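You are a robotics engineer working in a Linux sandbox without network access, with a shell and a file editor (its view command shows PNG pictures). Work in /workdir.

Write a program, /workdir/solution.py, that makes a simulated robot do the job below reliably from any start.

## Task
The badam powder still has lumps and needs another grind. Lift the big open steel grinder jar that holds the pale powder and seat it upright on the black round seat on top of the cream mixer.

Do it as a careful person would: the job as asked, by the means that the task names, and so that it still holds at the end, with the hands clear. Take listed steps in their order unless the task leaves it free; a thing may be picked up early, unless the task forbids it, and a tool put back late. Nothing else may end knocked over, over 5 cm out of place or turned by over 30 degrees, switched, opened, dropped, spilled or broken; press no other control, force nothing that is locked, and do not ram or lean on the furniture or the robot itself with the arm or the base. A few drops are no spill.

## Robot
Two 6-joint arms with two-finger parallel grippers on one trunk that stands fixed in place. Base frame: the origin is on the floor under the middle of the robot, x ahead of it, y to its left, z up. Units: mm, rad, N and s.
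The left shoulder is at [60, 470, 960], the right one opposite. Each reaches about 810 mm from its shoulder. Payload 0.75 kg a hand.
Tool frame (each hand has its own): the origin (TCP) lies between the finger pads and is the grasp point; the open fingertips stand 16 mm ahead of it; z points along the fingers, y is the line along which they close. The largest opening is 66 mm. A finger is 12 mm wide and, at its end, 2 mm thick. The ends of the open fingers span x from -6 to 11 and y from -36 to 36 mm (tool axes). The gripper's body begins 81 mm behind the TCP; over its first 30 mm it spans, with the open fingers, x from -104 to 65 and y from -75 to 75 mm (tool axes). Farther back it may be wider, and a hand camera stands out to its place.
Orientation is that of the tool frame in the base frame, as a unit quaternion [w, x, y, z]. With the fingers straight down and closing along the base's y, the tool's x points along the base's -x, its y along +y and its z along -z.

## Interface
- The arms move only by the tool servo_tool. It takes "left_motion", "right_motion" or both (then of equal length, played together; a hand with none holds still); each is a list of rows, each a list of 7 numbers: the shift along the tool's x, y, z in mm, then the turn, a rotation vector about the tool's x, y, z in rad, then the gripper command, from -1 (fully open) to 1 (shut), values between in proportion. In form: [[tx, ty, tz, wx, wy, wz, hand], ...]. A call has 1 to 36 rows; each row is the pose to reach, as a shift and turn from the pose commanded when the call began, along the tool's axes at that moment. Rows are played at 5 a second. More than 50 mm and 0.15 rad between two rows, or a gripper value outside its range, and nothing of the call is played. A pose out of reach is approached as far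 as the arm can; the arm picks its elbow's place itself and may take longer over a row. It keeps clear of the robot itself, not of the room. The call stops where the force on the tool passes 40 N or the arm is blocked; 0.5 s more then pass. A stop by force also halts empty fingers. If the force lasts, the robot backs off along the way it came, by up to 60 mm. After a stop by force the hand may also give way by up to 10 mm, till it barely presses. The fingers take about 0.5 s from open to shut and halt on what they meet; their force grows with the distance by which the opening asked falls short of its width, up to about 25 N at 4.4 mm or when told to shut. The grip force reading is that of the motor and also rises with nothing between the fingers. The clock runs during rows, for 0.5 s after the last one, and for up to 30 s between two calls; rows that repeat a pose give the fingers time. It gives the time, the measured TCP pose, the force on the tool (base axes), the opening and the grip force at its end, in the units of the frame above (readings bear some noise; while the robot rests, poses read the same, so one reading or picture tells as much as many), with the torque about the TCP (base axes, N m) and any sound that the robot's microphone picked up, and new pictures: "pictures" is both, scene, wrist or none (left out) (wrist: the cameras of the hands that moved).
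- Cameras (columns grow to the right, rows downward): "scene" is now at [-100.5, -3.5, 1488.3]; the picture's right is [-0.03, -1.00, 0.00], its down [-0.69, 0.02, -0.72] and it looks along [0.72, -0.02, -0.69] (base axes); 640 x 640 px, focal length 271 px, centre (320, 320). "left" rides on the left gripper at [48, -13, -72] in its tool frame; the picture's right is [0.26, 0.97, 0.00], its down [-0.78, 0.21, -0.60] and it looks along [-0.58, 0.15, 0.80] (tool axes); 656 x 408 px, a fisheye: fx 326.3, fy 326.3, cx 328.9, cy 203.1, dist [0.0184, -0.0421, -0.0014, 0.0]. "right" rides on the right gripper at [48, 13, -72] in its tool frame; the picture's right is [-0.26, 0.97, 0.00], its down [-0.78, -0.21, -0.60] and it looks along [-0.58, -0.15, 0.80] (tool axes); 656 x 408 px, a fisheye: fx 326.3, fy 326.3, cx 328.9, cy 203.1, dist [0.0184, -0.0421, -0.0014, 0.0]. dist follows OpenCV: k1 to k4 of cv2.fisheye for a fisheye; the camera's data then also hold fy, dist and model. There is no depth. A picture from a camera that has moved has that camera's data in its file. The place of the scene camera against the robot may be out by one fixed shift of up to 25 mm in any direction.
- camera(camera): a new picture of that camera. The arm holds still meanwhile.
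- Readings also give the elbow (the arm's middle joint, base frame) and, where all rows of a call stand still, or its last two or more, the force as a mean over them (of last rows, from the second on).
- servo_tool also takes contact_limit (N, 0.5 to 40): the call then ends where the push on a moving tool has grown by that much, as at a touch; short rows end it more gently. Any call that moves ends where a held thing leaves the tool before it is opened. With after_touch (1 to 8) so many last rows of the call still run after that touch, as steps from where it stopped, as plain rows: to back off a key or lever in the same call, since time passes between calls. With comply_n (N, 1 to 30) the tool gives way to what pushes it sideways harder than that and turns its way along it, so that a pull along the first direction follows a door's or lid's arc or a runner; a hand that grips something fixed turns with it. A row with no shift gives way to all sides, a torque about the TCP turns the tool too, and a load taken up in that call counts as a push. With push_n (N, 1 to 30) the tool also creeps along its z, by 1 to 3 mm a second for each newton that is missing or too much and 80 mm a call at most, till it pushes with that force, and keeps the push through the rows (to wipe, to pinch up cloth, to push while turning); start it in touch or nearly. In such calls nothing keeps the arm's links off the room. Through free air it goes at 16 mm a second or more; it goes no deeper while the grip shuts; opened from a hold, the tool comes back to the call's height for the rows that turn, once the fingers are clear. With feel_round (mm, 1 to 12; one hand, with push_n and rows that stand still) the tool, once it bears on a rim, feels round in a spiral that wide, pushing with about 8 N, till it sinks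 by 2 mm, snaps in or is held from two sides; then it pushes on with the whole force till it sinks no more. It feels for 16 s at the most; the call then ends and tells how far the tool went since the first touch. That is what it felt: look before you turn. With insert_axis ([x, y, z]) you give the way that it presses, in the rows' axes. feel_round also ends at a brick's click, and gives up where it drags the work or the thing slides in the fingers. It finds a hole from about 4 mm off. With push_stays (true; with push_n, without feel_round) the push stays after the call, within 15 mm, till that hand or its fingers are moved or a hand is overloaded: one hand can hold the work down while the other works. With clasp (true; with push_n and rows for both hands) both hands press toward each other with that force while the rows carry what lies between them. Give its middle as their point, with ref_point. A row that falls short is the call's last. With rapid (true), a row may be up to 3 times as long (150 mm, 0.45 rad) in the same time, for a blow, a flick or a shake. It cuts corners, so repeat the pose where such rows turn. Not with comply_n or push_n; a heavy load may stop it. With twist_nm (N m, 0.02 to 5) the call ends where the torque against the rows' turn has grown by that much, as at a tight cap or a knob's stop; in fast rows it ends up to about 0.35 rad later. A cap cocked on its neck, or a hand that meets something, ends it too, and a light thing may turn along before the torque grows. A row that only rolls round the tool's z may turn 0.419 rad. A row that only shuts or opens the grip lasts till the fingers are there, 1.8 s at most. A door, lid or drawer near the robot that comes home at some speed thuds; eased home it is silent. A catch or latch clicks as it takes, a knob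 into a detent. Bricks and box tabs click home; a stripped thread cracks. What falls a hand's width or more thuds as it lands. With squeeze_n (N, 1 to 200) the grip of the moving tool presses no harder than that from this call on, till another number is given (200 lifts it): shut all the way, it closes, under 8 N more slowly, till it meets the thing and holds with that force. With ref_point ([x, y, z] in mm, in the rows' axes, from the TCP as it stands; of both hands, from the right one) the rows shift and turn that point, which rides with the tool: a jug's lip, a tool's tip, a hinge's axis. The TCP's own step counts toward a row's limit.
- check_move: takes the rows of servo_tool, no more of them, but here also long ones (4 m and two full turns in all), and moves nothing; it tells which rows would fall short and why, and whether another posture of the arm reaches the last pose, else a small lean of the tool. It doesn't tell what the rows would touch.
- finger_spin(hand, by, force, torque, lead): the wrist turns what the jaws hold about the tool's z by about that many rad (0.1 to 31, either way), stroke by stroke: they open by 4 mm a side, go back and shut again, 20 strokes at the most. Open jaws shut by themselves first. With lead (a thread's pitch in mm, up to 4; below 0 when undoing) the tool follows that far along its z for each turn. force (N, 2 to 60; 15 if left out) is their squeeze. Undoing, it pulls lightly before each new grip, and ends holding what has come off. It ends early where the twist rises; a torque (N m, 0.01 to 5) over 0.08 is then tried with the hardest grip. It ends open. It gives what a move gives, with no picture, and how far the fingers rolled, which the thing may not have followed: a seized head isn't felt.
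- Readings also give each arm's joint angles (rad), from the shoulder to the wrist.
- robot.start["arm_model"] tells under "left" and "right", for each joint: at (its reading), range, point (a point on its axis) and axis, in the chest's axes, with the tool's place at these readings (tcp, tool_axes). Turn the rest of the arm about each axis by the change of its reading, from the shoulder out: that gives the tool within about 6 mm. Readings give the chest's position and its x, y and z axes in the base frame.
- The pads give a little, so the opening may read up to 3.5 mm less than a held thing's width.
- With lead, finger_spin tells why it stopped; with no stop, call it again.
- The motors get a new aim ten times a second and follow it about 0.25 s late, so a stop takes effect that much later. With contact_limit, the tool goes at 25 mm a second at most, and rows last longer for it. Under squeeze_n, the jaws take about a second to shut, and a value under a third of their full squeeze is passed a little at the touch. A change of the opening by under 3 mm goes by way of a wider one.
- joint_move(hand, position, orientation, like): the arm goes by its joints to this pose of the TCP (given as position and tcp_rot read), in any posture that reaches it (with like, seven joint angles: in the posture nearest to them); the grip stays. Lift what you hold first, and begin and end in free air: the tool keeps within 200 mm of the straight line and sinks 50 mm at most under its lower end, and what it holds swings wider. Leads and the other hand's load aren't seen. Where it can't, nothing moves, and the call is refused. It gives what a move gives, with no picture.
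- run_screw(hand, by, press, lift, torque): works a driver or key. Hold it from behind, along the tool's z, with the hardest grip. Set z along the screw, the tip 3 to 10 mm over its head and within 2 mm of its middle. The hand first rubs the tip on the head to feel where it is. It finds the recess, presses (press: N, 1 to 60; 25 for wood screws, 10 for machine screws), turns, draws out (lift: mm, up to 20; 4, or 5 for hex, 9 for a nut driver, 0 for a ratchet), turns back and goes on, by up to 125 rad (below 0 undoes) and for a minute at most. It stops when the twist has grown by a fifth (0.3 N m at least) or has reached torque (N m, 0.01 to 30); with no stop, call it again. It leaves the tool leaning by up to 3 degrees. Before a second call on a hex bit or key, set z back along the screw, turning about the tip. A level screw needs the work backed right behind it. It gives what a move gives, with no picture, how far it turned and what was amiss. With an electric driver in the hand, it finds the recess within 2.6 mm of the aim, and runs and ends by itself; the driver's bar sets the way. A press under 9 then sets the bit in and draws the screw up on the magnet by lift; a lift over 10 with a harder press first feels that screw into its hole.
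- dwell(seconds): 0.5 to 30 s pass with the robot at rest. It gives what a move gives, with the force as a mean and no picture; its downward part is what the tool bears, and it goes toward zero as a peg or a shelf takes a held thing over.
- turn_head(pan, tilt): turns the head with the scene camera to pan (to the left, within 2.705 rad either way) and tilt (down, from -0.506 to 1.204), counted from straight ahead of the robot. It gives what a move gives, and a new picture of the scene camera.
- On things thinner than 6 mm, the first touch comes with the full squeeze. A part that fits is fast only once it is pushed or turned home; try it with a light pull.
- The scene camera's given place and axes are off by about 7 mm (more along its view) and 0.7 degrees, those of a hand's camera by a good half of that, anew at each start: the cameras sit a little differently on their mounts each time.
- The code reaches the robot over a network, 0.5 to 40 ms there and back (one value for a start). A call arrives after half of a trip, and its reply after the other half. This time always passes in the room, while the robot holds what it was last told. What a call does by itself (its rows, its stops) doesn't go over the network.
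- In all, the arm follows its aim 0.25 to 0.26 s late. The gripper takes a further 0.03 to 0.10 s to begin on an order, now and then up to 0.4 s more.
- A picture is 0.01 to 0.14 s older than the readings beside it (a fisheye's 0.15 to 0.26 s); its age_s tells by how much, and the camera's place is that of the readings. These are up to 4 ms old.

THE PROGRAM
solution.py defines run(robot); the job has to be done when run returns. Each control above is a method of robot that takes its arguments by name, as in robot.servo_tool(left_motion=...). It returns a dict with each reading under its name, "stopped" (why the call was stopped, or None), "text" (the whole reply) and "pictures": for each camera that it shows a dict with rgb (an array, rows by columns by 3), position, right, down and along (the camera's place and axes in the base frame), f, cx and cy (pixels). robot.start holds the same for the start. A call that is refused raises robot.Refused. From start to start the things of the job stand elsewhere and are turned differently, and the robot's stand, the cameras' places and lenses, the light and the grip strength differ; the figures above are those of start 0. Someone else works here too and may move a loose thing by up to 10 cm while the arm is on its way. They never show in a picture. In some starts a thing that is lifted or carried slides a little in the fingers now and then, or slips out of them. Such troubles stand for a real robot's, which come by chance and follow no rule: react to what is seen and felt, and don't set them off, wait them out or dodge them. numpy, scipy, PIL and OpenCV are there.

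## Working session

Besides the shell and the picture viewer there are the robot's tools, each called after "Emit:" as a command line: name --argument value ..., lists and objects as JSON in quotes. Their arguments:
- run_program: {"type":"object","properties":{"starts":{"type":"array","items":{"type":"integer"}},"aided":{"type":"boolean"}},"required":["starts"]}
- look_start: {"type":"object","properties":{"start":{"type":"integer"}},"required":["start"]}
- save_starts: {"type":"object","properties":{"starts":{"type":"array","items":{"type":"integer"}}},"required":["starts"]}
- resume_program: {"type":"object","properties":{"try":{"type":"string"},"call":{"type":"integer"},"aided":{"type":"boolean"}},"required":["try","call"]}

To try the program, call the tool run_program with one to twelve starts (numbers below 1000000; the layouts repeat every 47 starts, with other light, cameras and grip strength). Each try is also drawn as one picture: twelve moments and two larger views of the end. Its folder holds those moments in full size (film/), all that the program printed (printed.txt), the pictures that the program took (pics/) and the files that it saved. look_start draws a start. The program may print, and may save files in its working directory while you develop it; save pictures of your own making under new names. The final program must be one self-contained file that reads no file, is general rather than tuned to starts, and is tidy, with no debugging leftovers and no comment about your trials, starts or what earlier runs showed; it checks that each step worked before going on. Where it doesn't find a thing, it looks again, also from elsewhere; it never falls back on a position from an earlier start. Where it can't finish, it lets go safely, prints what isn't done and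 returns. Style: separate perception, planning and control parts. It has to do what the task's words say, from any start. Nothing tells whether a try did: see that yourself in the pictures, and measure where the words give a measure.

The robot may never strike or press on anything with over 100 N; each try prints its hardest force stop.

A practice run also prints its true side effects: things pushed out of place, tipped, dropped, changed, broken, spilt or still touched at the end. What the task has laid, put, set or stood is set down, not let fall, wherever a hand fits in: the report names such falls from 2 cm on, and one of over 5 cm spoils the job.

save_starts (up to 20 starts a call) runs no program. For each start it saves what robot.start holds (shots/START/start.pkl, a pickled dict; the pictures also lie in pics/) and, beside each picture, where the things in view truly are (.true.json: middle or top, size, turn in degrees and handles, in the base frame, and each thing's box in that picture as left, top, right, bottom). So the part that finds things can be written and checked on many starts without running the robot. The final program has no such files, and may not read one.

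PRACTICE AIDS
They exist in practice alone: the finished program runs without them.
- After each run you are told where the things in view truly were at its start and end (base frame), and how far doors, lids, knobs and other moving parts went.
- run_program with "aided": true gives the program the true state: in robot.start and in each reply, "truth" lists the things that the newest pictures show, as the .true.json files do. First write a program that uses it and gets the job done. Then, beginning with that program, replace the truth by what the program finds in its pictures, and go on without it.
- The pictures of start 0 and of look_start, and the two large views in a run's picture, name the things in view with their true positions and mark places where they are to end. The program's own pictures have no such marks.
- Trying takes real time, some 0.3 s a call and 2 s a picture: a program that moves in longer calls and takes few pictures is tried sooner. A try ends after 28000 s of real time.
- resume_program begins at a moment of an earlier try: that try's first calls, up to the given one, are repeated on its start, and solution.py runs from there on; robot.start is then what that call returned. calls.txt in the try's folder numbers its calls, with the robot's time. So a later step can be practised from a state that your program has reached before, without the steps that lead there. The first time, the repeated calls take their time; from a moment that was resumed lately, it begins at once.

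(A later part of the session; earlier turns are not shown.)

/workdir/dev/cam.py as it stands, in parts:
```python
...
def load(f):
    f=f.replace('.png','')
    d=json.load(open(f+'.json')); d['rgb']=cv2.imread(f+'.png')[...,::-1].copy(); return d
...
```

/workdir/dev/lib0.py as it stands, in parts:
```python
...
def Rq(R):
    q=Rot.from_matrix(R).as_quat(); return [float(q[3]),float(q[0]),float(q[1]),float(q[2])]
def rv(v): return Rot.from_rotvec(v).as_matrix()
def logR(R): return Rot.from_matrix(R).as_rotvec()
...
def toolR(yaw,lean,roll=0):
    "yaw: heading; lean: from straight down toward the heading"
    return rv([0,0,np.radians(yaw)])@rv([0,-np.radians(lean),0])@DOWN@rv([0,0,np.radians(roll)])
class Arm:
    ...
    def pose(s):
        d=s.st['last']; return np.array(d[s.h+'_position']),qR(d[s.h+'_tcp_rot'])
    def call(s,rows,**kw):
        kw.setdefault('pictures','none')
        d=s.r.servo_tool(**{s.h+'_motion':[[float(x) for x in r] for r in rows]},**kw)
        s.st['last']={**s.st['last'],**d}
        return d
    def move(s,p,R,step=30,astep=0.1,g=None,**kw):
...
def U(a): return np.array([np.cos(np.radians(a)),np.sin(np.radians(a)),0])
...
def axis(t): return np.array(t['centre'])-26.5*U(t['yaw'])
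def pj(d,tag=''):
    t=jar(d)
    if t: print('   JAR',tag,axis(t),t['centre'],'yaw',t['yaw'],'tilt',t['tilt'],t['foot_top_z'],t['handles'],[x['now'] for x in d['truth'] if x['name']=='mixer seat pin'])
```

View /workdir/v/a.png

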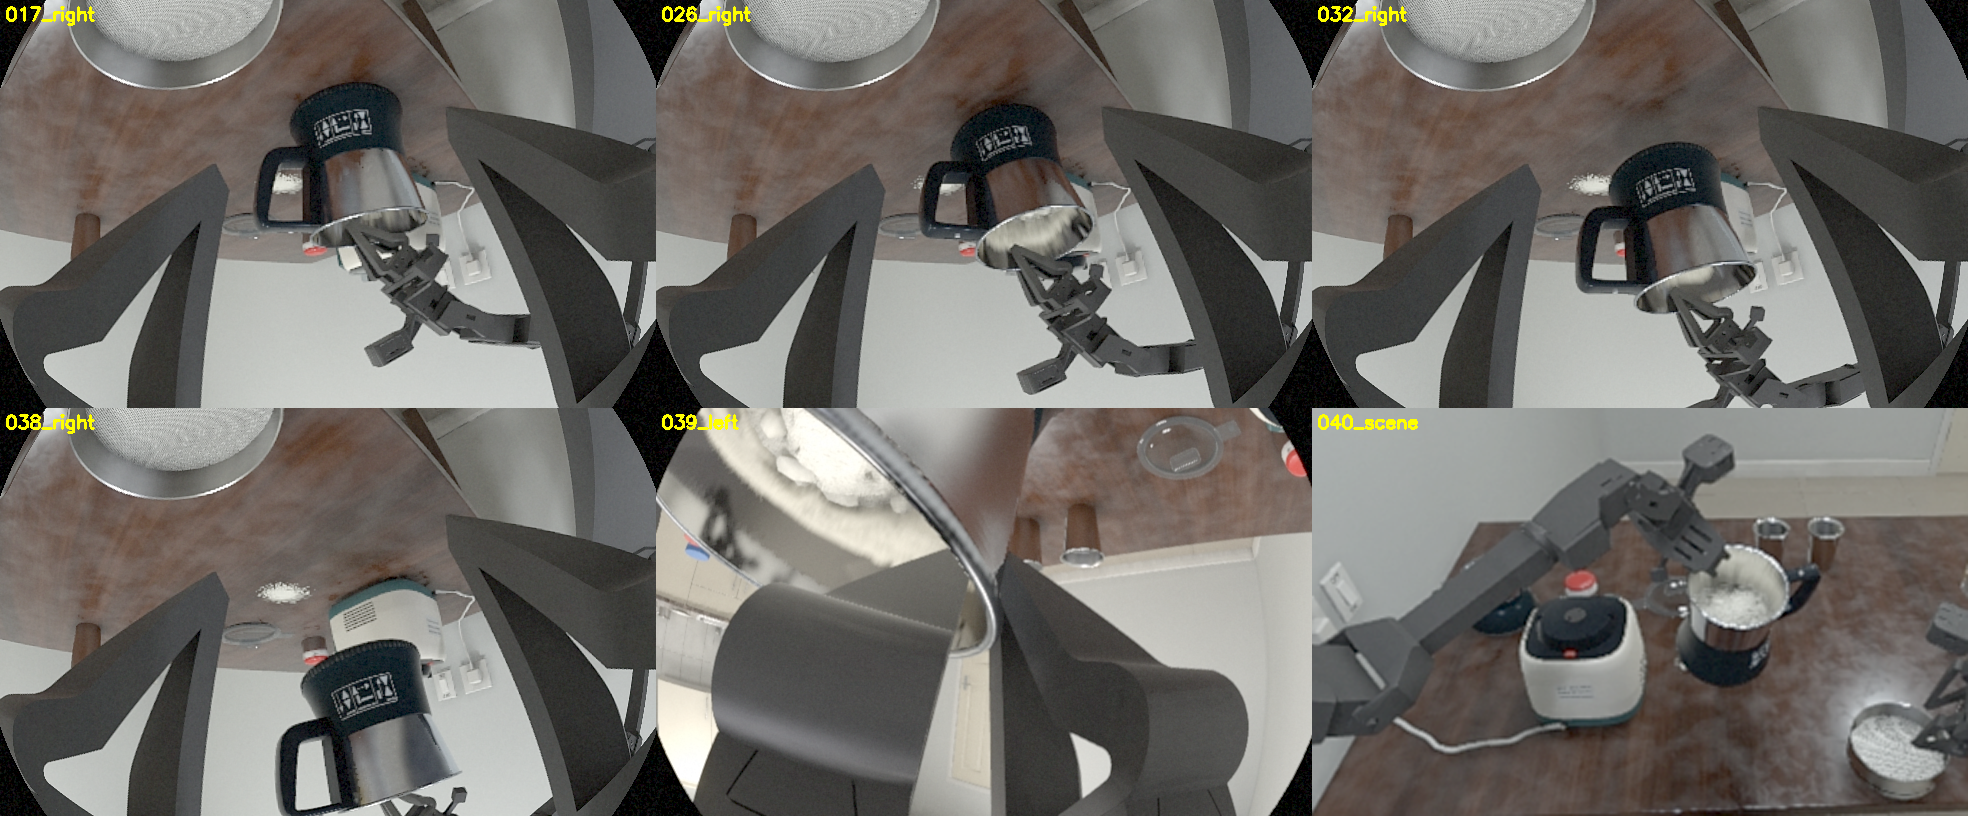

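```bash
cd /workdir; cat >> dev/lib0.py <<'E'
class Kin:
    def __init__(s,start,hand):
        m=start['arm_model'][hand]; s.idx=[i for i,r in enumerate(m['range']) if r[1]>r[0]]
        C=np.array(start['chest axes']).T; o=np.array(start['chest position'])
        s.q0=np.array(m['at'])[s.idx]; s.rng=np.array(m['range'])[s.idx]
        s.pt=np.array(m['point'])[s.idx]@C.T+o; s.ax=np.array(m['axis'])[s.idx]@C.T; s.ax/=np.linalg.norm(s.ax,axis=1)[:,None]
        s.tcp=C@m['tcp']+o; u,_,v=np.linalg.svd(C@np.array(m['tool_axes']).T); s.R0=u@v
    def fk(s,q,jac=False):
        R=np.eye(3);t=np.zeros(3);A=[];P=[]
        for a,p,d in zip(s.ax,s.pt,np.array(q)-s.q0):
            A.append(R@a);P.append(R@p+t)
            r=rv(a*d); t=t+R@(p-r@p); R=R@r
        p=R@s.tcp+t
        if jac: return p,R@s.R0,np.vstack([np.cross(A,p-np.array(P)).T,np.array(A).T])
        return p,R@s.R0
    def ik(s,p,R,q):
        q=np.array(q,float); W=np.array([1,1,1,200,200,200.])
        for _ in range(100):
            p1,R1,J=s.fk(q,True); e=np.r_[p-p1,logR(R@R1.T)]*W; J=J*W[:,None]
            dq=np.linalg.solve(J.T@J+25*np.eye(6),J.T@e); dq*=min(1,.3/(np.abs(dq).max()+1e-9))
            q=np.clip(q+dq,s.rng[:,0],s.rng[:,1])
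            if np.abs(dq).max()<1e-5: break
        return q,np.linalg.norm(e)
E
cat > dev/e4.py <<'E'
def run(robot):
    st={'last':dict(robot.start)}
    L=Arm(robot,'left',st);Rr=Arm(robot,'right',st)
    K=Kin(robot.start,'left')
    Rr.move([300,-330,1100],toolR(50,0))
    log=[]
    def q(): return np.array(st['last']['left_joint angles'])[K.idx]
    S={'q':q()}
    def go(qc,n=None,tag='',hold=2,g=-1):
        p0,R0=K.fk(S['q'])
        if n is None: n=int(np.ceil(np.abs(qc-S['q']).max()/0.05))+1
        rows=[]
        for k in range(1,n+1):
            p,R=K.fk(S['q']+(qc-S['q'])*k/n); rows.append([*(R0.T@(p-p0)),*logR(R0.T@R),g])
        d=L.call(rows+[rows[-1]]*hold); S['q']=qc.copy()
        p,R,J=K.fk(q(),True); pm,Rm=L.pose()
        J[:3]/=1000
        tau=-J.T@np.r_[d.get('left_mean force',d['left_wrist_force']),d['left_wrist_torque']]
        print(tag,'cmd',qc,'lead',(qc-q())*1000,'tau',tau.round(2),'fk',(p-pm).round(1),d['stopped'])
        log.append((tag,qc,q(),tau))
    q1,e=K.ik(np.array([480,150,1100.]),toolR(-37,40),q()); print(q1,e)
    go(q1)
    for amp,N in ((0.012,10),):
        for sgn in (1,-1,1,-1):
            for k in range(N):
                go(S['q']+sgn*amp*np.array([1,-1,-1,1,1,1]),n=1,tag=f'{sgn}')
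    d=robot.dwell(seconds=5); go(S['q'],n=1)
    pickle.dump(log,open('fr.pkl','wb'))
E
cat dev/lib0.py dev/e4.py > solution.py
```

```text
(no output)
```

Emit:
run_program --starts '[0]'

```text
start 0: the program ran to its end; ended at 59 s after 44 calls; force stops 0; side effects: none; picture: runs/005_start0/film.png
truly, at the start (base frame, mm): big grinder jar middle [484.0, -57.0, 833.0], turned -60.0 degrees; mixer jar seat top [580.0, 220.0, 910.0], turned 90.0 degrees; mixer motor coupler middle [580.0, 220.0, 932.0], turned to -0.0 degrees (shut 0.0, open 360.0); mixer grinder middle [582.0, 220.0, 847.0], turned 90.0 degrees; flour sieve middle [415.0, -285.0, 784.0], turned 90.0 degrees
truly, at the end (base frame, mm): big grinder jar middle [484.0, -57.0, 833.0], turned -60.0 degrees; mixer jar seat top [580.0, 220.0, 910.0], turned 90.0 degrees; mixer motor coupler middle [580.0, 220.0, 932.0], turned to -0.0 degrees (shut 0.0, open 360.0); mixer grinder middle [582.0, 220.0, 847.0], turned 90.0 degrees; steel milk jug middle [416.0, -441.0, 828.0], turned -120.0 degrees; flour sieve middle [415.0, -285.0, 784.0], turned 90.0 degrees; spice pot lid middle [405.0, -610.0, 844.0], turned 90.0 degrees; spice pot middle [405.0, -610.0, 804.0], turned 90.0 degrees
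truly, parts that move: mixer motor coupler turns from 0 (shut) to 360 (open) degrees: -0 at the start, -0 to -0 on the way, -0 at the end
] None
1 cmd [0.736 0.052 1.338 0.079 0.971 0.092] lead [  5.39  -27.275  -9.001  -0.471  -1.461   4.85 ] tau [ 0.54 -4.27 -2.72  0.39 -0.24  0.09] fk [ 0.8 -0.1 -0.3] None
1 cmd [0.748 0.04  1.326 0.091 0.983 0.104] lead [  4.39  -26.275 -11.001  -0.471   3.539   4.85 ] tau [ 0.29 -4.17 -2.74  0.29 -0.32  0.09] fk [-0.2 -0.7 -0.4] None
1 cmd [0.76  0.028 1.314 0.103 0.995 0.116] lead [  8.39  -30.275  -4.001  -5.471  -2.461   3.85 ] tau [ 0.63 -4.08 -2.64  0.43 -0.23  0.07] fk [ 0.4  0.2 -0.6] None
1 cmd [0.772 0.016 1.302 0.115 1.007 0.128] lead [  4.39  -26.275  -5.001   1.529  -4.461   0.85 ] tau [ 0.53 -3.93 -2.49  0.42 -0.18  0.11] fk [ 0.3  0.4 -0.5] None
-1 cmd [0.76  0.028 1.314 0.103 0.995 0.116] lead [ -2.61  -14.275   1.999  -5.471  -2.461   2.85 ] tau [ 0.02  0.7   4.37 -0.22  2.79 -0.02] fk [-0.4 -0.8 -0.2] None
-1 cmd [0.748 0.04  1.326 0.091 0.983 0.104] lead [ -1.61   -2.275   6.999  -8.471 -12.461   0.85 ] tau [-0.41  1.74  3.49 -0.34  1.74 -0.07] fk [ 0.1 -0.2 -0.4] None
-1 cmd [0.736 0.052 1.338 0.079 0.971 0.092] lead [ -0.61    9.725   4.999 -10.471  -6.461   4.85 ] tau [-0.35  2.86  2.83 -0.29  0.84 -0.05] fk [-0.4 -0.7  0. ] None
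-1 cmd [0.724 0.064 1.35  0.067 0.959 0.08 ] lead [  0.39    9.725   2.999 -10.471  -3.461   0.85 ] tau [-0.53  2.92  2.49 -0.34  0.69 -0.05] fk [ 0.  -0.2  0. ] None
-1 cmd [0.712 0.076 1.362 0.055 0.947 0.068] lead [ 0.39  12.725 -3.001 -8.471  4.539  1.85 ] tau [-0.59  2.84  2.45 -0.36  0.51 -0.09] fk [ 0.5 -0.6  0.1] None
-1 cmd [0.7   0.088 1.374 0.043 0.935 0.056] lead [-1.61   8.725  1.999 -9.471 -0.461 -0.15 ] tau [-0.33  2.98  2.59 -0.27  0.65 -0.11] fk [-0.2 -0.7 -0.2] None
-1 cmd [0.688 0.1   1.386 0.031 0.923 0.044] lead [  0.39    6.725   4.999 -13.471  -6.461  -1.15 ] tau [-0.33  3.02  2.66 -0.22  0.63 -0.07] fk [-0.3 -0.2 -1.1] None
-1 cmd [0.676 0.112 1.398 0.019 0.911 0.032] lead [-2.61   5.725  6.999 -2.471 -4.461 -1.15 ] tau [-0.47  2.12  0.98 -0.22 -0.01 -0.04] fk [-0.1  0.2  0.5] None
-1 cmd [0.664 0.124 1.41  0.007 0.899 0.02 ] lead [ -2.61    4.725  11.999  -3.471 -10.461  -3.15 ] tau [-0.42  2.77  2.33 -0.24  0.46 -0.05] fk [-0.2 -0.4 -0.3] None
-1 cmd [ 0.652  0.136  1.422 -0.005  0.887  0.008] lead [  1.39    4.725  14.999 -15.471 -14.461   5.85 ] tau [-0.33  2.86  2.52 -0.24  0.55 -0.09] fk [ 0.3  0.1 -0.5] None
 cmd [ 0.652  0.136  1.422 -0.005  0.887  0.008] lead [  1.39    2.725  11.999 -14.471 -12.461   5.85 ] tau [-0.23  2.1   1.26 -0.11 -0.03 -0.03] fk [ 0.1 -0.5 -0.2] None
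```

```bash
cd /workdir; cat runs/005*/printed.txt | sed 's/cmd \[[^]]*\]//' | cut -c1-200
```

```text
right move [ 300 -330 1100] err [ 0.5  0.5 -3.4] [ 0.277  0.761 -0.202] F [11.2, 7.3, 7.3] [-0.22, 0.28, -0.07] w 66.0 None t 2.8
[ 0.652  0.136  1.422 -0.005  0.887  0.008] 2.9404061971940175e-05
  lead [-0.61   9.725  0.999 -7.471 -1.461  0.85 ] tau [-0.43  2.66  2.48 -0.11  0.62  0.02] fk [-0.1 -0.5  0.6] None
1  lead [  3.39   -2.275 -12.001   1.529   4.539  -1.15 ] tau [ 0.47 -1.41 -2.36  0.17 -0.99  0.03] fk [0.4 0.4 0.1] None
1  lead [  8.39  -14.275 -10.001  -7.471   1.539   7.85 ] tau [ 0.62 -3.08 -3.39  0.37 -1.14  0.12] fk [ 0.5 -0.2  0.4] None
1  lead [  6.39  -26.275  -7.001  -9.471  -0.461   3.85 ] tau [ 0.2  -3.26 -1.52  0.14 -0.09  0.02] fk [ 0.3 -0.1 -0.4] None
1  lead [  9.39  -27.275 -10.001  -9.471  -0.461  11.85 ] tau [ 0.54 -4.   -2.53  0.32 -0.21  0.09] fk [-0.   0.4  0. ] None
1  lead [  3.39  -27.275 -10.001  -3.471   2.539   2.85 ] tau [ 0.47 -3.97 -2.29  0.26 -0.08  0.01] fk [-0.5 -1.  -0.5] None
1  lead [  5.39  -22.275 -11.001  -1.471   0.539   0.85 ] tau [ 0.34 -3.96 -2.21  0.28 -0.06  0.09] fk [ 0.  -0.3  0.7] None
1  lead [  8.39  -21.275 -15.001  -5.471   1.539   5.85 ] tau [ 0.22 -3.93 -2.02  0.27  0.01  0.1 ] fk [-0.1  0.4 -0.7] None
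1  lead [  8.39  -25.275  -9.001  -8.471  -0.461   7.85 ] tau [ 0.14 -4.2  -2.84  0.24 -0.36  0.02] fk [ 0.1  0.1 -1.2] None
1  lead [  6.39  -26.275  -4.001  -0.471  -2.461   7.85 ] tau [ 0.55 -4.16 -2.77  0.43 -0.33  0.11] fk [-0.1 -0.   0.5] None
1  lead [  8.39  -26.275  -4.001  -4.471  -4.461   3.85 ] tau [ 0.57 -3.98 -2.57  0.46 -0.2   0.1 ] fk [ 0.2  0.1 -0.5] None
-1  lead [  1.39  -14.275   2.999  -9.471  -3.461   3.85 ] tau [-0.12  0.47  3.21 -0.25  2.45 -0.02] fk [ 0.2 -0.3 -0.6] None
-1  lead [-1.61  -2.275  6.999 -7.471 -8.461 -2.15 ] tau [-0.15  2.12  3.65 -0.3   1.72 -0.12] fk [-0.  -0.5 -0. ] None
-1  lead [-0.61   9.725  5.999 -7.471 -3.461  0.85 ] tau [-0.35  2.76  2.59 -0.26  0.67 -0.04] fk [-0.2 -0.4  0.2] None
-1  lead [  0.39    5.725   7.999 -10.471  -6.461  -0.15 ] tau [-0.41  2.91  2.49 -0.29  0.55 -0.05] fk [ 0.1 -0.2 -0.5] None
-1  lead [-3.61  10.725  0.999 -6.471  0.539 -4.15 ] tau [-0.3   2.81  2.46 -0.29  0.55 -0.12] fk [-0.1 -0.5 -0.5] None
-1  lead [-2.61   7.725  5.999 -2.471 -4.461 -5.15 ] tau [-0.11  2.3   1.41 -0.17  0.18 -0.09] fk [ 0.1 -0.2  0.7] None
-1  lead [-4.61   6.725  4.999 -2.471 -6.461 -5.15 ] tau [-0.28  2.99  2.6  -0.2   0.57 -0.06] fk [-0.5 -0.4 -0.2] None
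-1  lead [ -0.61    8.725   6.999 -12.471  -9.461   5.85 ] tau [-0.2   2.72  2.35 -0.2   0.52 -0.08] fk [ 0.2 -0.3  0.3] None
-1  lead [-2.61  13.725 -5.001 -5.471  3.539 -1.15 ] tau [-0.5   2.93  2.51 -0.3   0.55 -0.09] fk [-0.  -0.4  0.2] None
-1  lead [-0.61   9.725 -4.001 -8.471  5.539 -1.15 ] tau [-0.42  2.79  2.28 -0.2   0.57 -0.05] fk [ 0.4 -0.4 -0.3] None
1  lead [  4.39   -2.275 -14.001  -0.471   8.539  -1.15 ] tau [ 0.32 -2.09 -4.18  0.27 -2.03  0.12] fk [ 0.4 -0.1 -0.4] None
1  lead [  6.39  -14.275  -5.001  -7.471   1.539   7.85 ] tau [ 0.25 -2.73 -3.79  0.2  -1.55  0.05] fk [ 0.6  0.2 -0.6] None
1  lead [  2.39  -24.275  -9.001   4.529   4.539  -3.15 ] tau [ 0.32 -3.68 -2.96  0.24 -0.63  0.08] fk [ 0.  -0.2 -0.2] None
1  lead [  5.39  -29.275  -5.001  -6.471  -0.461   6.85 ] tau [ 0.2  -3.55 -1.42  0.19  0.14  0.06] fk [-0.4 -0.4  0.6] None
1  lead [  5.39  -27.275  -6.001  -4.471  -4.461   2.85 ] tau [ 0.18 -4.1  -2.65  0.21 -0.26  0.05] fk [-0.2 -0.3 -0.4] None
1  lead [  3.39  -25.275  -4.001   0.529  -6.461   2.85 ] tau [ 0.47 -4.66 -2.97  0.34 -0.73  0.08] fk [-0.1 -0.5 -0. ] None
1  lead [  5.39  -27.275  -9.001  -0.471  -1.461   4.85 ] tau [ 0.54 -4.27 -2.72  0.39 -0.24  0.09] fk [ 0.8 -0.1 -0.3] None
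1  lead [  4.39  -26.275 -11.001  -0.471   3.539   4.85 ] tau [ 0.29 -4.17 -2.74  0.29 -0.32  0.09] fk [-0.2 -0.7 -0.4] None
1  lead [  8.39  -30.275  -4.001  -5.471  -2.461   3.85 ] tau [ 0.63 -4.08 -2.64  0.43 -0.23  0.07] fk [ 0.4  0.2 -0.6] None
1  lead [  4.39  -26.275  -5.001   1.529  -4.461   0.85 ] tau [ 0.53 -3.93 -2.49  0.42 -0.18  0.11] fk [ 0.3  0.4 -0.5] None
-1  lead [ -2.61  -14.275   1.999  -5.471  -2.461   2.85 ] tau [ 0.02  0.7   4.37 -0.22  2.79 -0.02] fk [-0.4 -0.8 -0.2] None
-1  lead [ -1.61   -2.275   6.999  -8.471 -12.461   0.85 ] tau [-0.41  1.74  3.49 -0.34  1.74 -0.07] fk [ 0.1 -0.2 -0.4] None
-1  lead [ -0.61    9.725   4.999 -10.471  -6.461   4.85 ] tau [-0.35  2.86  2.83 -0.29  0.84 -0.05] fk [-0.4 -0.7  0. ] None
-1  lead [  0.39    9.725   2.999 -10.471  -3.461   0.85 ] tau [-0.53  2.92  2.49 -0.34  0.69 -0.05] fk [ 0.  -0.2  0. ] None
-1  lead [ 0.39  12.725 -3.001 -8.471  4.539  1.85 ] tau [-0.59  2.84  2.45 -0.36  0.51 -0.09] fk [ 0.5 -0.6  0.1] None
-1  lead [-1.61   8.725  1.999 -9.471 -0.461 -0.15 ] tau [-0.33  2.98  2.59 -0.27  0.65 -0.11] fk [-0.2 -0.7 -0.2] None
-1  lead [  0.39    6.725   4.999 -13.471  -6.461  -1.15 ] tau [-0.33  3.02  2.66 -0.22  0.63 -0.07] fk [-0.3 -0.2 -1.1] None
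-1  lead [-2.61   5.725  6.999 -2.471 -4.461 -1.15 ] tau [-0.47  2.12  0.98 -0.22 -0.01 -0.04] fk [-0.1  0.2  0.5] None
-1  lead [ -2.61    4.725  11.999  -3.471 -10.461  -3.15 ] tau [-0.42  2.77  2.33 -0.24  0.46 -0.05] fk [-0.2 -0.4 -0.3] None
-1  lead [  1.39    4.725  14.999 -15.471 -14.461   5.85 ] tau [-0.33  2.86  2.52 -0.24  0.55 -0.09] fk [ 0.3  0.1 -0.5] None
  lead [  1.39    2.725  11.999 -14.471 -12.461   5.85 ] tau [-0.23  2.1   1.26 -0.11 -0.03 -0.03] fk [ 0.1 -0.5 -0.2] None
```

```bash
cd /workdir; cat > dev/a4.py <<'E'
exec(open('dev/lib0.py').read())
import re,ast
st=pickle.load(open('shots/0/start.pkl','rb')); K=Kin(st,'left')
q=np.array([0.789, 0.703, 1.225, 0.002, 0.541, 0.01]); p0=np.array([516.1, 11.8, 888.0]); R0=toolR(-45,40)
for l in open('runs/004_start0/printed.txt'):
    if 'JAR' in l: continue
    b=re.findall(r'\[([^]]*)\]',l); v=[np.array([float(x) for x in s.replace(',',' ').split()]) for s in b]
    tot=float(l.split()[0]); qm=v[4][K.idx]
    q,e=K.ik(p0+[0,0,tot],R0,q); p,R,J=K.fk(qm,True); J[:3]/=1000
    print(tot,'qc',q,'lead',((q-qm)*1000).round(0),'tau',(-J.T@np.r_[v[2],v[3]]).round(2),'perN',(J[2]).round(2), round(e,1))
E
python3 dev/a4.py
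```

```text
15.0 qc [ 0.788  0.681  1.229 -0.003  0.535  0.004] lead [ -1. -22.   4.  -5.  -6.  -6.] tau [-0.49 -2.29 -3.71 -0.37 -1.68 -0.09] perN [-0.   -0.65 -0.41  0.   -0.12  0.  ] 0.0
30.0 qc [ 0.788  0.663  1.209 -0.003  0.573  0.004] lead [ -1. -40.  -2.  -5.  -6. -10.] tau [-0.82 -5.64 -4.49 -0.38 -1.49 -0.16] perN [-0.   -0.64 -0.4   0.   -0.12  0.  ] 0.0
45.0 qc [ 0.788  0.646  1.186 -0.003  0.612  0.004] lead [ -1. -57.  -4.  -5.  -9.  -1.] tau [-0.45 -8.15 -5.61 -0.31 -1.68 -0.19] perN [-0.   -0.64 -0.4   0.   -0.12  0.  ] 0.0
60.0 qc [ 0.788  0.632  1.159 -0.003  0.653  0.003] lead [ -3. -68. -10.  -3.  -7.  -2.] tau [-0.46 -9.14 -4.88 -0.31 -0.85 -0.15] perN [-0.   -0.64 -0.4   0.   -0.11  0.  ] 0.0
75.0 qc [ 0.788  0.62   1.129 -0.003  0.695  0.003] lead [ -3. -78.  -5.  -3.  -8.   1.] tau [-0.46 -9.76 -4.57 -0.2  -0.4  -0.09] perN [-0.   -0.64 -0.4   0.   -0.11  0.  ] 0.0
90.0 qc [ 0.788  0.611  1.096 -0.002  0.738  0.003] lead [ -3. -87.  -4.   5. -11.  13.] tau [ -0.27 -11.38  -6.     0.15  -0.91   0.1 ] perN [-0.   -0.64 -0.4  -0.   -0.11  0.  ] 0.0
105.0 qc [ 0.788  0.603  1.058 -0.002  0.783  0.003] lead [ -1. -95.  -5.   7. -11.  13.] tau [ -0.24 -12.17  -5.61   0.14  -0.28   0.1 ] perN [-0.   -0.64 -0.41 -0.   -0.11  0.  ] 0.0
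120.0 qc [ 0.788  0.599  1.015 -0.002  0.83   0.003] lead [ -1. -99. -10.   7. -10.  12.] tau [ -0.08 -12.14  -4.94   0.23   0.33   0.15] perN [-0.   -0.64 -0.41 -0.   -0.11  0.  ] 0.0
135.0 qc [ 0.788  0.598  0.968 -0.002  0.879  0.003] lead [  -1. -100.    1.    7.  -13.   12.] tau [ -0.03 -11.89  -5.13   0.22   0.2    0.13] perN [-0.   -0.65 -0.41 -0.   -0.11  0.  ] 0.0
150.0 qc [ 0.788  0.6    0.914 -0.002  0.931  0.003] lead [ -1. -98.  -6.   7. -11.  12.] tau [  0.61 -11.99  -4.8    0.34   0.65   0.11] perN [-0.   -0.65 -0.41 -0.   -0.11  0.  ] 0.0
165.0 qc [ 0.788  0.607  0.852 -0.002  0.986  0.002] lead [ -1. -91.  -8.   8.  -9.   9.] tau [  0.24 -11.35  -5.1    0.36   0.21   0.15] perN [-0.   -0.65 -0.41 -0.   -0.11  0.  ] 0.0
180.0 qc [ 0.788  0.618  0.781 -0.002  1.045  0.002] lead [ -1. -82.  -8.   8.  -9.  11.] tau [  0.06 -10.96  -6.     0.31  -0.78   0.18] perN [-0.   -0.65 -0.41 -0.   -0.11  0.  ] 0.0
195.0 qc [ 0.788  0.638  0.696 -0.002  1.111  0.002] lead [ -1. -65.   3.   8. -15.  11.] tau [ 0.16 -9.71 -7.48  0.35 -3.08  0.17] perN [-0.   -0.65 -0.41 -0.   -0.12  0.  ] 0.0
210.0 qc [ 0.788  0.669  0.588 -0.002  1.187  0.002] lead [ -1. -41.   9.   8. -21.  11.] tau [ 0.37 -9.15 -9.41  0.39 -6.05  0.17] perN [-0.   -0.65 -0.41 -0.   -0.12  0.  ] 0.0
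```

```bash
cd /workdir; cat runs/004_start0/calls.txt | tr '\n' ';'; cat > dev/e5.py <<'E'
def run(robot):
    st={'last':dict(robot.start)}
    L=Arm(robot,'left',st)
    K=Kin(robot.start,'left') if 'arm_model' in robot.start else None
    def q(): return np.array(st['last']['left_joint angles'])[K.idx]
    S={'q':np.array([ 0.788,0.600,0.914,-0.002,0.931,0.003])}
    def go(qc,n=None,tag='',hold=3,g=1):
        p0,R0=K.fk(S['q'])
        if n is None: n=int(np.ceil(np.abs(qc-S['q']).max()/0.05))+1
        rows=[]
        for k in range(1,n+1):
            p,R=K.fk(S['q']+(qc-S['q'])*k/n); rows.append([*(R0.T@(p-p0)),*logR(R0.T@R),g])
        d=L.call(rows+[rows[-1]]*hold); S['q']=qc.copy()
        p,R,J=K.fk(q(),True); pm,Rm=L.pose()
        J[:3]/=1000
        F=d.get('left_mean force',d['left_wrist_force'])
        tau=-J.T@np.r_[F,d['left_wrist_torque']]
        print(tag,'q',q(),'lead',((qc-q())*1000).round(),'tau',tau.round(1),'F',F,pm,d['stopped']); pj(d)
        return d
    go(S['q'],n=1)
    for k in range(16):
        d=go(S['q']+[0,-0.025,0.02,0,0,0],n=2)
        if d['stopped']: break
E
cat dev/lib0.py dev/e5.py > solution.py
```

```text
1 2.8 s servo_tool;2 4.9 s servo_tool;3 7.8 s servo_tool;4 7.8 s camera;5 9.1 s servo_tool;6 10.0 s servo_tool;7 10.1 s camera;8 11.8 s servo_tool;9 12.7 s servo_tool;10 12.7 s camera;11 14.1 s servo_tool;12 15.4 s servo_tool;13 16.7 s servo_tool;14 16.7 s camera;15 18.2 s servo_tool;16 19.7 s servo_tool;17 21.2 s servo_tool;18 22.8 s servo_tool;19 24.3 s servo_tool;20 25.8 s servo_tool;21 25.8 s camera;22 27.3 s servo_tool;23 28.9 s servo_tool;24 30.4 s servo_tool;25 31.9 s servo_tool;26 31.9 s camera;27 33.4 s servo_tool;28 34.9 s servo_tool;29 36.5 s servo_tool;30 38.0 s servo_tool;31 38.0 s camera;32 38.0 s camera;33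 38.0 s camera;
```

Emit:
resume_program --try "runs/004_start0" --call 26 --aided true

```text
start 0: the program ran to its end; ended at 34 s after 2 calls; force stops 1, the hardest at 40 N; side effects: jar is still touched; jar does not stay where it was left; picture: runs/006_start0/film.png
truly, at the start (base frame, mm): big grinder jar middle [484.0, -57.0, 833.0], turned -60.0 degrees; mixer jar seat top [580.0, 220.0, 910.0], turned 90.0 degrees; mixer motor coupler middle [580.0, 220.0, 932.0], turned to -0.0 degrees (shut 0.0, open 360.0); mixer grinder middle [582.0, 220.0, 847.0], turned 90.0 degrees; flour sieve middle [415.0, -285.0, 784.0], turned 90.0 degrees
truly, at the end (base frame, mm): big grinder jar middle [486.0, -39.0, 895.0], turned -70.0 degrees; mixer jar seat top [580.0, 220.0, 910.0], turned 90.0 degrees; flour sieve middle [415.0, -285.0, 784.0], turned 90.0 degrees; steel milk jug middle [416.0, -441.0, 828.0], turned -120.0 degrees; mixer grinder middle [582.0, 220.0, 847.0], turned 90.0 degrees; spice pot lid middle [405.0, -610.0, 844.0], turned 90.0 degrees; big grinder jar lid middle [829.0, 96.0, 780.0], turned 110.0 degrees; spice pot middle [405.0, -610.0, 804.0], turned 90.0 degrees; dial middle [830.0, 275.0, 808.0], turned to 0.0 degrees (shut 0.0, open 355.0); cardamom bowl middle [525.0, -615.0, 774.0], turned 90.0 degrees
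truly, parts that move: mixer motor coupler turns from 0 (shut) to 360 (open) degrees: -0 at the start, -0 to -0 on the way, -0 at the end; dial turns from 0 (shut) to 355 (open) degrees: 0 at the start, 0 to 0 on the way, 0 at the end
 q [ 0.789  0.698  0.92  -0.01   0.942 -0.009] lead [ -1. -98.  -6.   8. -11.  12.] tau [  0.4 -11.5  -4.4   0.3   0.8   0.1] F [10.63, -9.85, -18.07] [517.5  11.  971.3] None
   JAR  [477.936 -19.098 900.   ] [487.0, -44.0, 900.0] yaw -70.0 tilt 15 [804.0, 996.0] [[511.0, -129.0, 920.0]] []
 q [ 0.791  0.696  0.927 -0.017  0.951 -0.014] lead [  -3. -121.    7.   15.  -20.   17.] tau [ 0.3 -0.9 -0.6  0.2 -0.2  0.1] F [0.5, 0.0, -1.1] [516.2  13.8 968.1] stopped in row 3 (left hand): the force on the tool passed its limit at 40 N (the readings are from after the stop); the commanded pose is now the measured one
   JAR  [476.936 -14.098 895.   ] [486.0, -39.0, 895.0] yaw -70.0 tilt 15 [797.0, 993.0] [[509.0, -125.0, 914.0]] []
```

```bash
cd /workdir; sed -i 's/\[0,-0.025,0.02,0,0,0\]/[0,-0.02,0.0,0,0,0.0]/' dev/e5.py; sed -i 's/range(16)/range(12)/' dev/e5.py; cat dev/lib0.py dev/e5.py > solution.py
```

```text
(no output)
```

Emit:
resume_program --try "runs/004_start0" --call 26 --aided true

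```text
start 0: the program ran to its end; ended at 36 s after 3 calls; force stops 1, the hardest at 40 N; side effects: jar is still touched; jar does not stay where it was left; picture: runs/007_start0/film.png
truly, at the start (base frame, mm): big grinder jar middle [484.0, -57.0, 833.0], turned -60.0 degrees; mixer jar seat top [580.0, 220.0, 910.0], turned 90.0 degrees; mixer motor coupler middle [580.0, 220.0, 932.0], turned to -0.0 degrees (shut 0.0, open 360.0); mixer grinder middle [582.0, 220.0, 847.0], turned 90.0 degrees; flour sieve middle [415.0, -285.0, 784.0], turned 90.0 degrees
truly, at the end (base frame, mm): big grinder jar middle [488.0, -42.0, 900.0], turned -70.0 degrees; mixer jar seat top [580.0, 220.0, 910.0], turned 90.0 degrees; flour sieve middle [415.0, -285.0, 784.0], turned 90.0 degrees; steel milk jug middle [416.0, -441.0, 828.0], turned -120.0 degrees; mixer grinder middle [582.0, 220.0, 847.0], turned 90.0 degrees; spice pot lid middle [405.0, -610.0, 844.0], turned 90.0 degrees; big grinder jar lid middle [829.0, 96.0, 780.0], turned 110.0 degrees; spice pot middle [405.0, -610.0, 804.0], turned 90.0 degrees; cardamom bowl middle [525.0, -615.0, 774.0], turned 90.0 degrees; dial middle [830.0, 275.0, 808.0], turned to 0.0 degrees (shut 0.0, open 355.0)
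truly, parts that move: mixer motor coupler turns from 0 (shut) to 360 (open) degrees: -0 at the start, -0 to -0 on the way, -0 at the end; dial turns from 0 (shut) to 355 (open) degrees: 0 at the start, 0 to 0 on the way, 0 at the end
 q [ 0.789  0.698  0.92  -0.01   0.942 -0.009] lead [ -1. -98.  -6.   8. -11.  12.] tau [  0.5 -11.6  -4.5   0.3   0.7   0.1] F [10.76, -9.76, -18.1] [517.4  10.8 971.3] None
   JAR  [477.936 -19.098 900.   ] [487.0, -44.0, 900.0] yaw -70.0 tilt 15 [804.0, 996.0] [[511.0, -129.0, 920.0]] []
 q [ 0.789  0.696  0.913 -0.01   0.951 -0.009] lead [  -1. -116.    1.    8.  -20.   12.] tau [  0.4 -12.6  -3.8   0.3   1.8   0.1] F [15.74, -14.85, -19.47] [517.2  11.1 973.5] None
   JAR  [477.936 -18.098 902.   ] [487.0, -43.0, 902.0] yaw -70.0 tilt 15 [806.0, 998.0] [[511.0, -129.0, 922.0]] []
 q [ 0.791  0.698  0.913 -0.016  0.955 -0.014] lead [  -3. -138.    1.   14.  -24.   17.] tau [ 0.2 -1.2 -0.8  0.2 -0.1  0.1] F [-0.5, 0.8, -2.5] [517.4  11.8 972.6] stopped in row 2 (left hand): the force on the tool passed its limit at 40 N (the readings are from after the stop); the commanded pose is now the measured one
   JAR  [478.936 -17.098 900.   ] [488.0, -42.0, 900.0] yaw -70.0 tilt 15 [803.0, 997.0] [[511.0, -127.0, 919.0]] []
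```

```bash
cd /workdir; cat >> dev/lib0.py <<'E'
class JArm(Arm):
    def __init__(s,robot,hand,st):
        super().__init__(robot,hand,st); s.K=Kin(robot.start,hand); s.qc=s.q()
    def q(s): return np.array(s.st['last'][s.h+'_joint angles'])[s.K.idx]
    def jm(s,p,R):
        d=s.r.joint_move(hand=s.h,position=[float(x) for x in p],orientation=Rq(R)); s.st['last']={**s.st['last'],**d}
        s.qc,e=s.K.ik(np.array(p,float),R,s.q()); s.rep(d,'jm'); return d
    def rep(s,d,tag):
        F=np.array(d.get(s.h+'_mean force',d[s.h+'_wrist_force'])); p,R=s.pose(); u=p[:2]-s.K.pt[1][:2]; r=np.linalg.norm(u); u/=r
        print(tag,'q',s.q(),'lead',((s.qc-s.q())*1000).round().astype(int),'Fr,t,z',np.array([F[:2]@u,u[0]*F[1]-u[1]*F[0],F[2]]).round(1),d[s.h+'_wrist_torque'],'p',p,'r',round(r),(d['stopped'] or '')[:60])
    def path(s,qs,tag='',hold=3,**kw):
        p0,R0=s.K.fk(s.qc); rows=[]
        for q in qs:
            p,R=s.K.fk(q); rows.append([*(R0.T@(p-p0)),*logR(R0.T@R),s.g])
        d=s.call(rows+[rows[-1]]*hold,**kw); s.qc=np.array(qs[-1])
        if d['stopped'] and 'measured' in d['stopped']: s.qc=s.q()
        s.rep(d,tag); return d
    def go(s,qc,tag='',step=0.03,**kw):
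        n=min(33,int(np.ceil(np.abs(qc-s.qc).max()/step))+1)
        return s.path([s.qc+(qc-s.qc)*k/n for k in range(1,n+1)],tag,**kw)
    def lin(s,p,R,tag='',step=20,astep=0.06,**kw):
        p0,R0=s.K.fk(s.qc); w=logR(R0.T@R); p=np.array(p,float)
        n=min(33,int(max(1,np.ceil(np.linalg.norm(p-p0)/step),np.ceil(np.linalg.norm(w)/astep))))
        q=s.qc; qs=[]
        for k in range(1,n+1):
            q,e=s.K.ik(p0+(p-p0)*k/n,R0@rv(w*k/n),q); qs.append(q)
        if e>1: print('IK short',e)
        return s.path(qs,tag,**kw)
E
cat > dev/e6.py <<'E'
def run(robot):
    st={'last':dict(robot.start)}
    L=JArm(robot,'left',st);Rr=Arm(robot,'right',st)
    T={t['name']:t for t in robot.start['truth']}
    J=axis(T['big grinder jar'])
    Rr.move([300,-330,1100],toolR(50,0))
    sh=np.array([60,470,0.])
    E=np.eye(6)
    def test(tag):
        for j,a in ((1,0.1),(2,0.08),(4,0.12)):
            q=L.qc.copy()
            L.go(q-a*E[j],f'{tag} j{j} up  '); L.go(q,f'{tag} j{j} down')
    L.jm(sh+380*U(-45)+[0,0,1080],toolR(-45,40))
    for r,lean in ((380,40),(520,40),(650,40),(720,60)):
        L.lin(sh+r*U(-45)+[0,0,1000],toolR(-45,lean),'to'); test(r)
    h=-45; lean=40
    G=J+65*U(h+90); G[2]=904-14
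    R=toolR(h,lean)
    L.lin(G+[0,0,110],R);L.lin(G,R,step=10)
    L.g=1; d=L.go(L.qc,'grip',hold=6); pj(d)
    for k in range(4):
        G=G+35*U(130); d=L.lin(G,R,'drag',step=8); pj(d)
    for k in range(8):
        G=G+[0,0,30]; d=L.lin(G,R,'lift',step=8); pj(d)
        if d['stopped']: return
    test('loaded')
E
cat dev/lib0.py dev/e6.py > solution.py
```

```text
(no output)
```

Emit:
run_program --starts '[0]' --aided true

```text
start 0: the program ran to its end; ended at 107 s after 51 calls; force stops 0; side effects: jar is still touched; picture: runs/008_start0/film.png
truly, at the start (base frame, mm): big grinder jar middle [484.0, -57.0, 833.0], turned -60.0 degrees; mixer jar seat top [580.0, 220.0, 910.0], turned 90.0 degrees; mixer motor coupler middle [580.0, 220.0, 932.0], turned to -0.0 degrees (shut 0.0, open 360.0); mixer grinder middle [582.0, 220.0, 847.0], turned 90.0 degrees; flour sieve middle [415.0, -285.0, 784.0], turned 90.0 degrees
truly, at the end (base frame, mm): big grinder jar middle [401.0, 65.0, 1040.0], turned -74.0 degrees; mixer jar seat top [580.0, 220.0, 910.0], turned 90.0 degrees; mixer motor coupler middle [580.0, 220.0, 932.0], turned to -0.0 degrees (shut 0.0, open 360.0); steel milk jug middle [416.0, -441.0, 828.0], turned -120.0 degrees; mixer grinder middle [582.0, 220.0, 847.0], turned 90.0 degrees; flour sieve middle [415.0, -285.0, 784.0], turned 90.0 degrees; spice pot lid middle [405.0, -610.0, 844.0], turned 90.0 degrees; spice pot middle [405.0, -610.0, 804.0], turned 90.0 degrees
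truly, parts that move: mixer motor coupler turns from 0 (shut) to 360 (open) degrees: -0 at the start, -0 to -0 on the way, -0 at the end; dial turns from 0 (shut) to 355 (open) degrees: 0 at the start, 0 to 0 on the way, 0 at the end
865.   ] [392.0, 69.0, 865.0] yaw -75.0 tilt 17 [766.0, 964.0] [[408.0, -18.0, 884.0]] []
lift q [ 0.757  0.18   1.773  0.028  0.585 -0.063] lead [ -2 -69 -14   7 -10  10] Fr,t,z [  3.9   0.2 -18.9] [-0.07, -0.42, 0.01] p [424.  121.6 967.6] r 504 
   JAR  [387.141  94.597 896.   ] [394.0, 69.0, 896.0] yaw -75.0 tilt 17 [797.0, 995.0] [[410.0, -19.0, 915.0]] []
lift q [ 0.757  0.155  1.705  0.023  0.677 -0.058] lead [ -2 -68 -17   8  -7  10] Fr,t,z [  5.7   0.  -18. ] [-0.03, -0.44, 0.02] p [425.8 120.  996.7] r 506 
   JAR  [388.696  92.473 925.   ] [396.0, 67.0, 925.0] yaw -74.0 tilt 17 [826.0, 1024.0] [[412.0, -21.0, 943.0]] []
lift q [ 0.757  0.138  1.63   0.021  0.771 -0.056] lead [ -2 -67 -24   7  -4  12] Fr,t,z [  4.7   0.  -18.1] [-0.05, -0.41, -0.01] p [ 426.9  119.2 1025.6] r 508 
   JAR  [389.696  91.473 953.   ] [397.0, 66.0, 953.0] yaw -74.0 tilt 17 [854.0, 1052.0] [[413.0, -21.0, 972.0]] []
lift q [ 0.757  0.133  1.538  0.021  0.871 -0.052] lead [ -2 -67 -25   4  -5  12] Fr,t,z [  4.9   0.  -17.7] [-0.07, -0.42, 0.03] p [ 428.8  117.6 1055.5] r 510 
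   JAR  [391.696  90.473 983.   ] [399.0, 65.0, 983.0] yaw -74.0 tilt 17 [884.0, 1083.0] [[415.0, -23.0, 1002.0]] []
lift q [ 0.756  0.131  1.431  0.019  0.972 -0.052] lead [ -1 -61 -24   4  -5  15] Fr,t,z [  1.7   0.2 -16.8] [-0.06, -0.39, -0.06] p [ 430.6  115.8 1088.6] r 513 
   JAR  [ 393.696   88.473 1017.   ] [401.0, 63.0, 1017.0] yaw -74.0 tilt 17 [918.0, 1115.0] [[418.0, -25.0, 1036.0]] []
loaded j1 up   q [ 0.754  0.035  1.424  0.023  0.979 -0.054] lead [  1 -65 -17   0 -12  17] Fr,t,z [ 10.4  -0.2 -10.7] [0.55, 0.18, -0.02] p [ 419.9  126.5 1138.5] r 497 
loaded j1 down q [ 0.754  0.082  1.424  0.021  0.976 -0.052] lead [  1 -12 -17   2  -9  15] Fr,t,z [-2.7  0.1 -2.6] [0.45, 0.17, -0.06] p [ 426.1  120.9 1115.6] r 506 
loaded j2 up   q [ 0.754  0.089  1.351  0.023  0.977 -0.054] lead [  1 -19 -24   0 -10  17] Fr,t,z [-18.7  -0.4 -17.8] [0.06, -0.28, -0.03] p [ 433.5  114.1 1143.3] r 516 
loaded j2 down q [ 0.754  0.089  1.422  0.021  0.972 -0.056] lead [  1 -19 -15   2  -5  19] Fr,t,z [ 1.7 -0.4 -0.7] [0.65, 0.15, -0.02] p [ 427.5  119.8 1112.7] r 508 
loaded j4 up   q [ 0.754  0.091  1.422  0.016  0.864 -0.051] lead [  1 -21 -15   7 -17  14] Fr,t,z [-9.5  0.  -8.4] [0.61, 0.26, -0.04] p [ 440.5  109.  1126.2] r 524 
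loaded j4 down q [ 0.754  0.093  1.421  0.017  0.979 -0.049] lead [  1 -23 -14   6 -12  12] Fr,t,z [-12.1   0.4 -13.2] [0.05, -0.51, -0.05] p [ 427.7  120.5 1111.2] r 507
```

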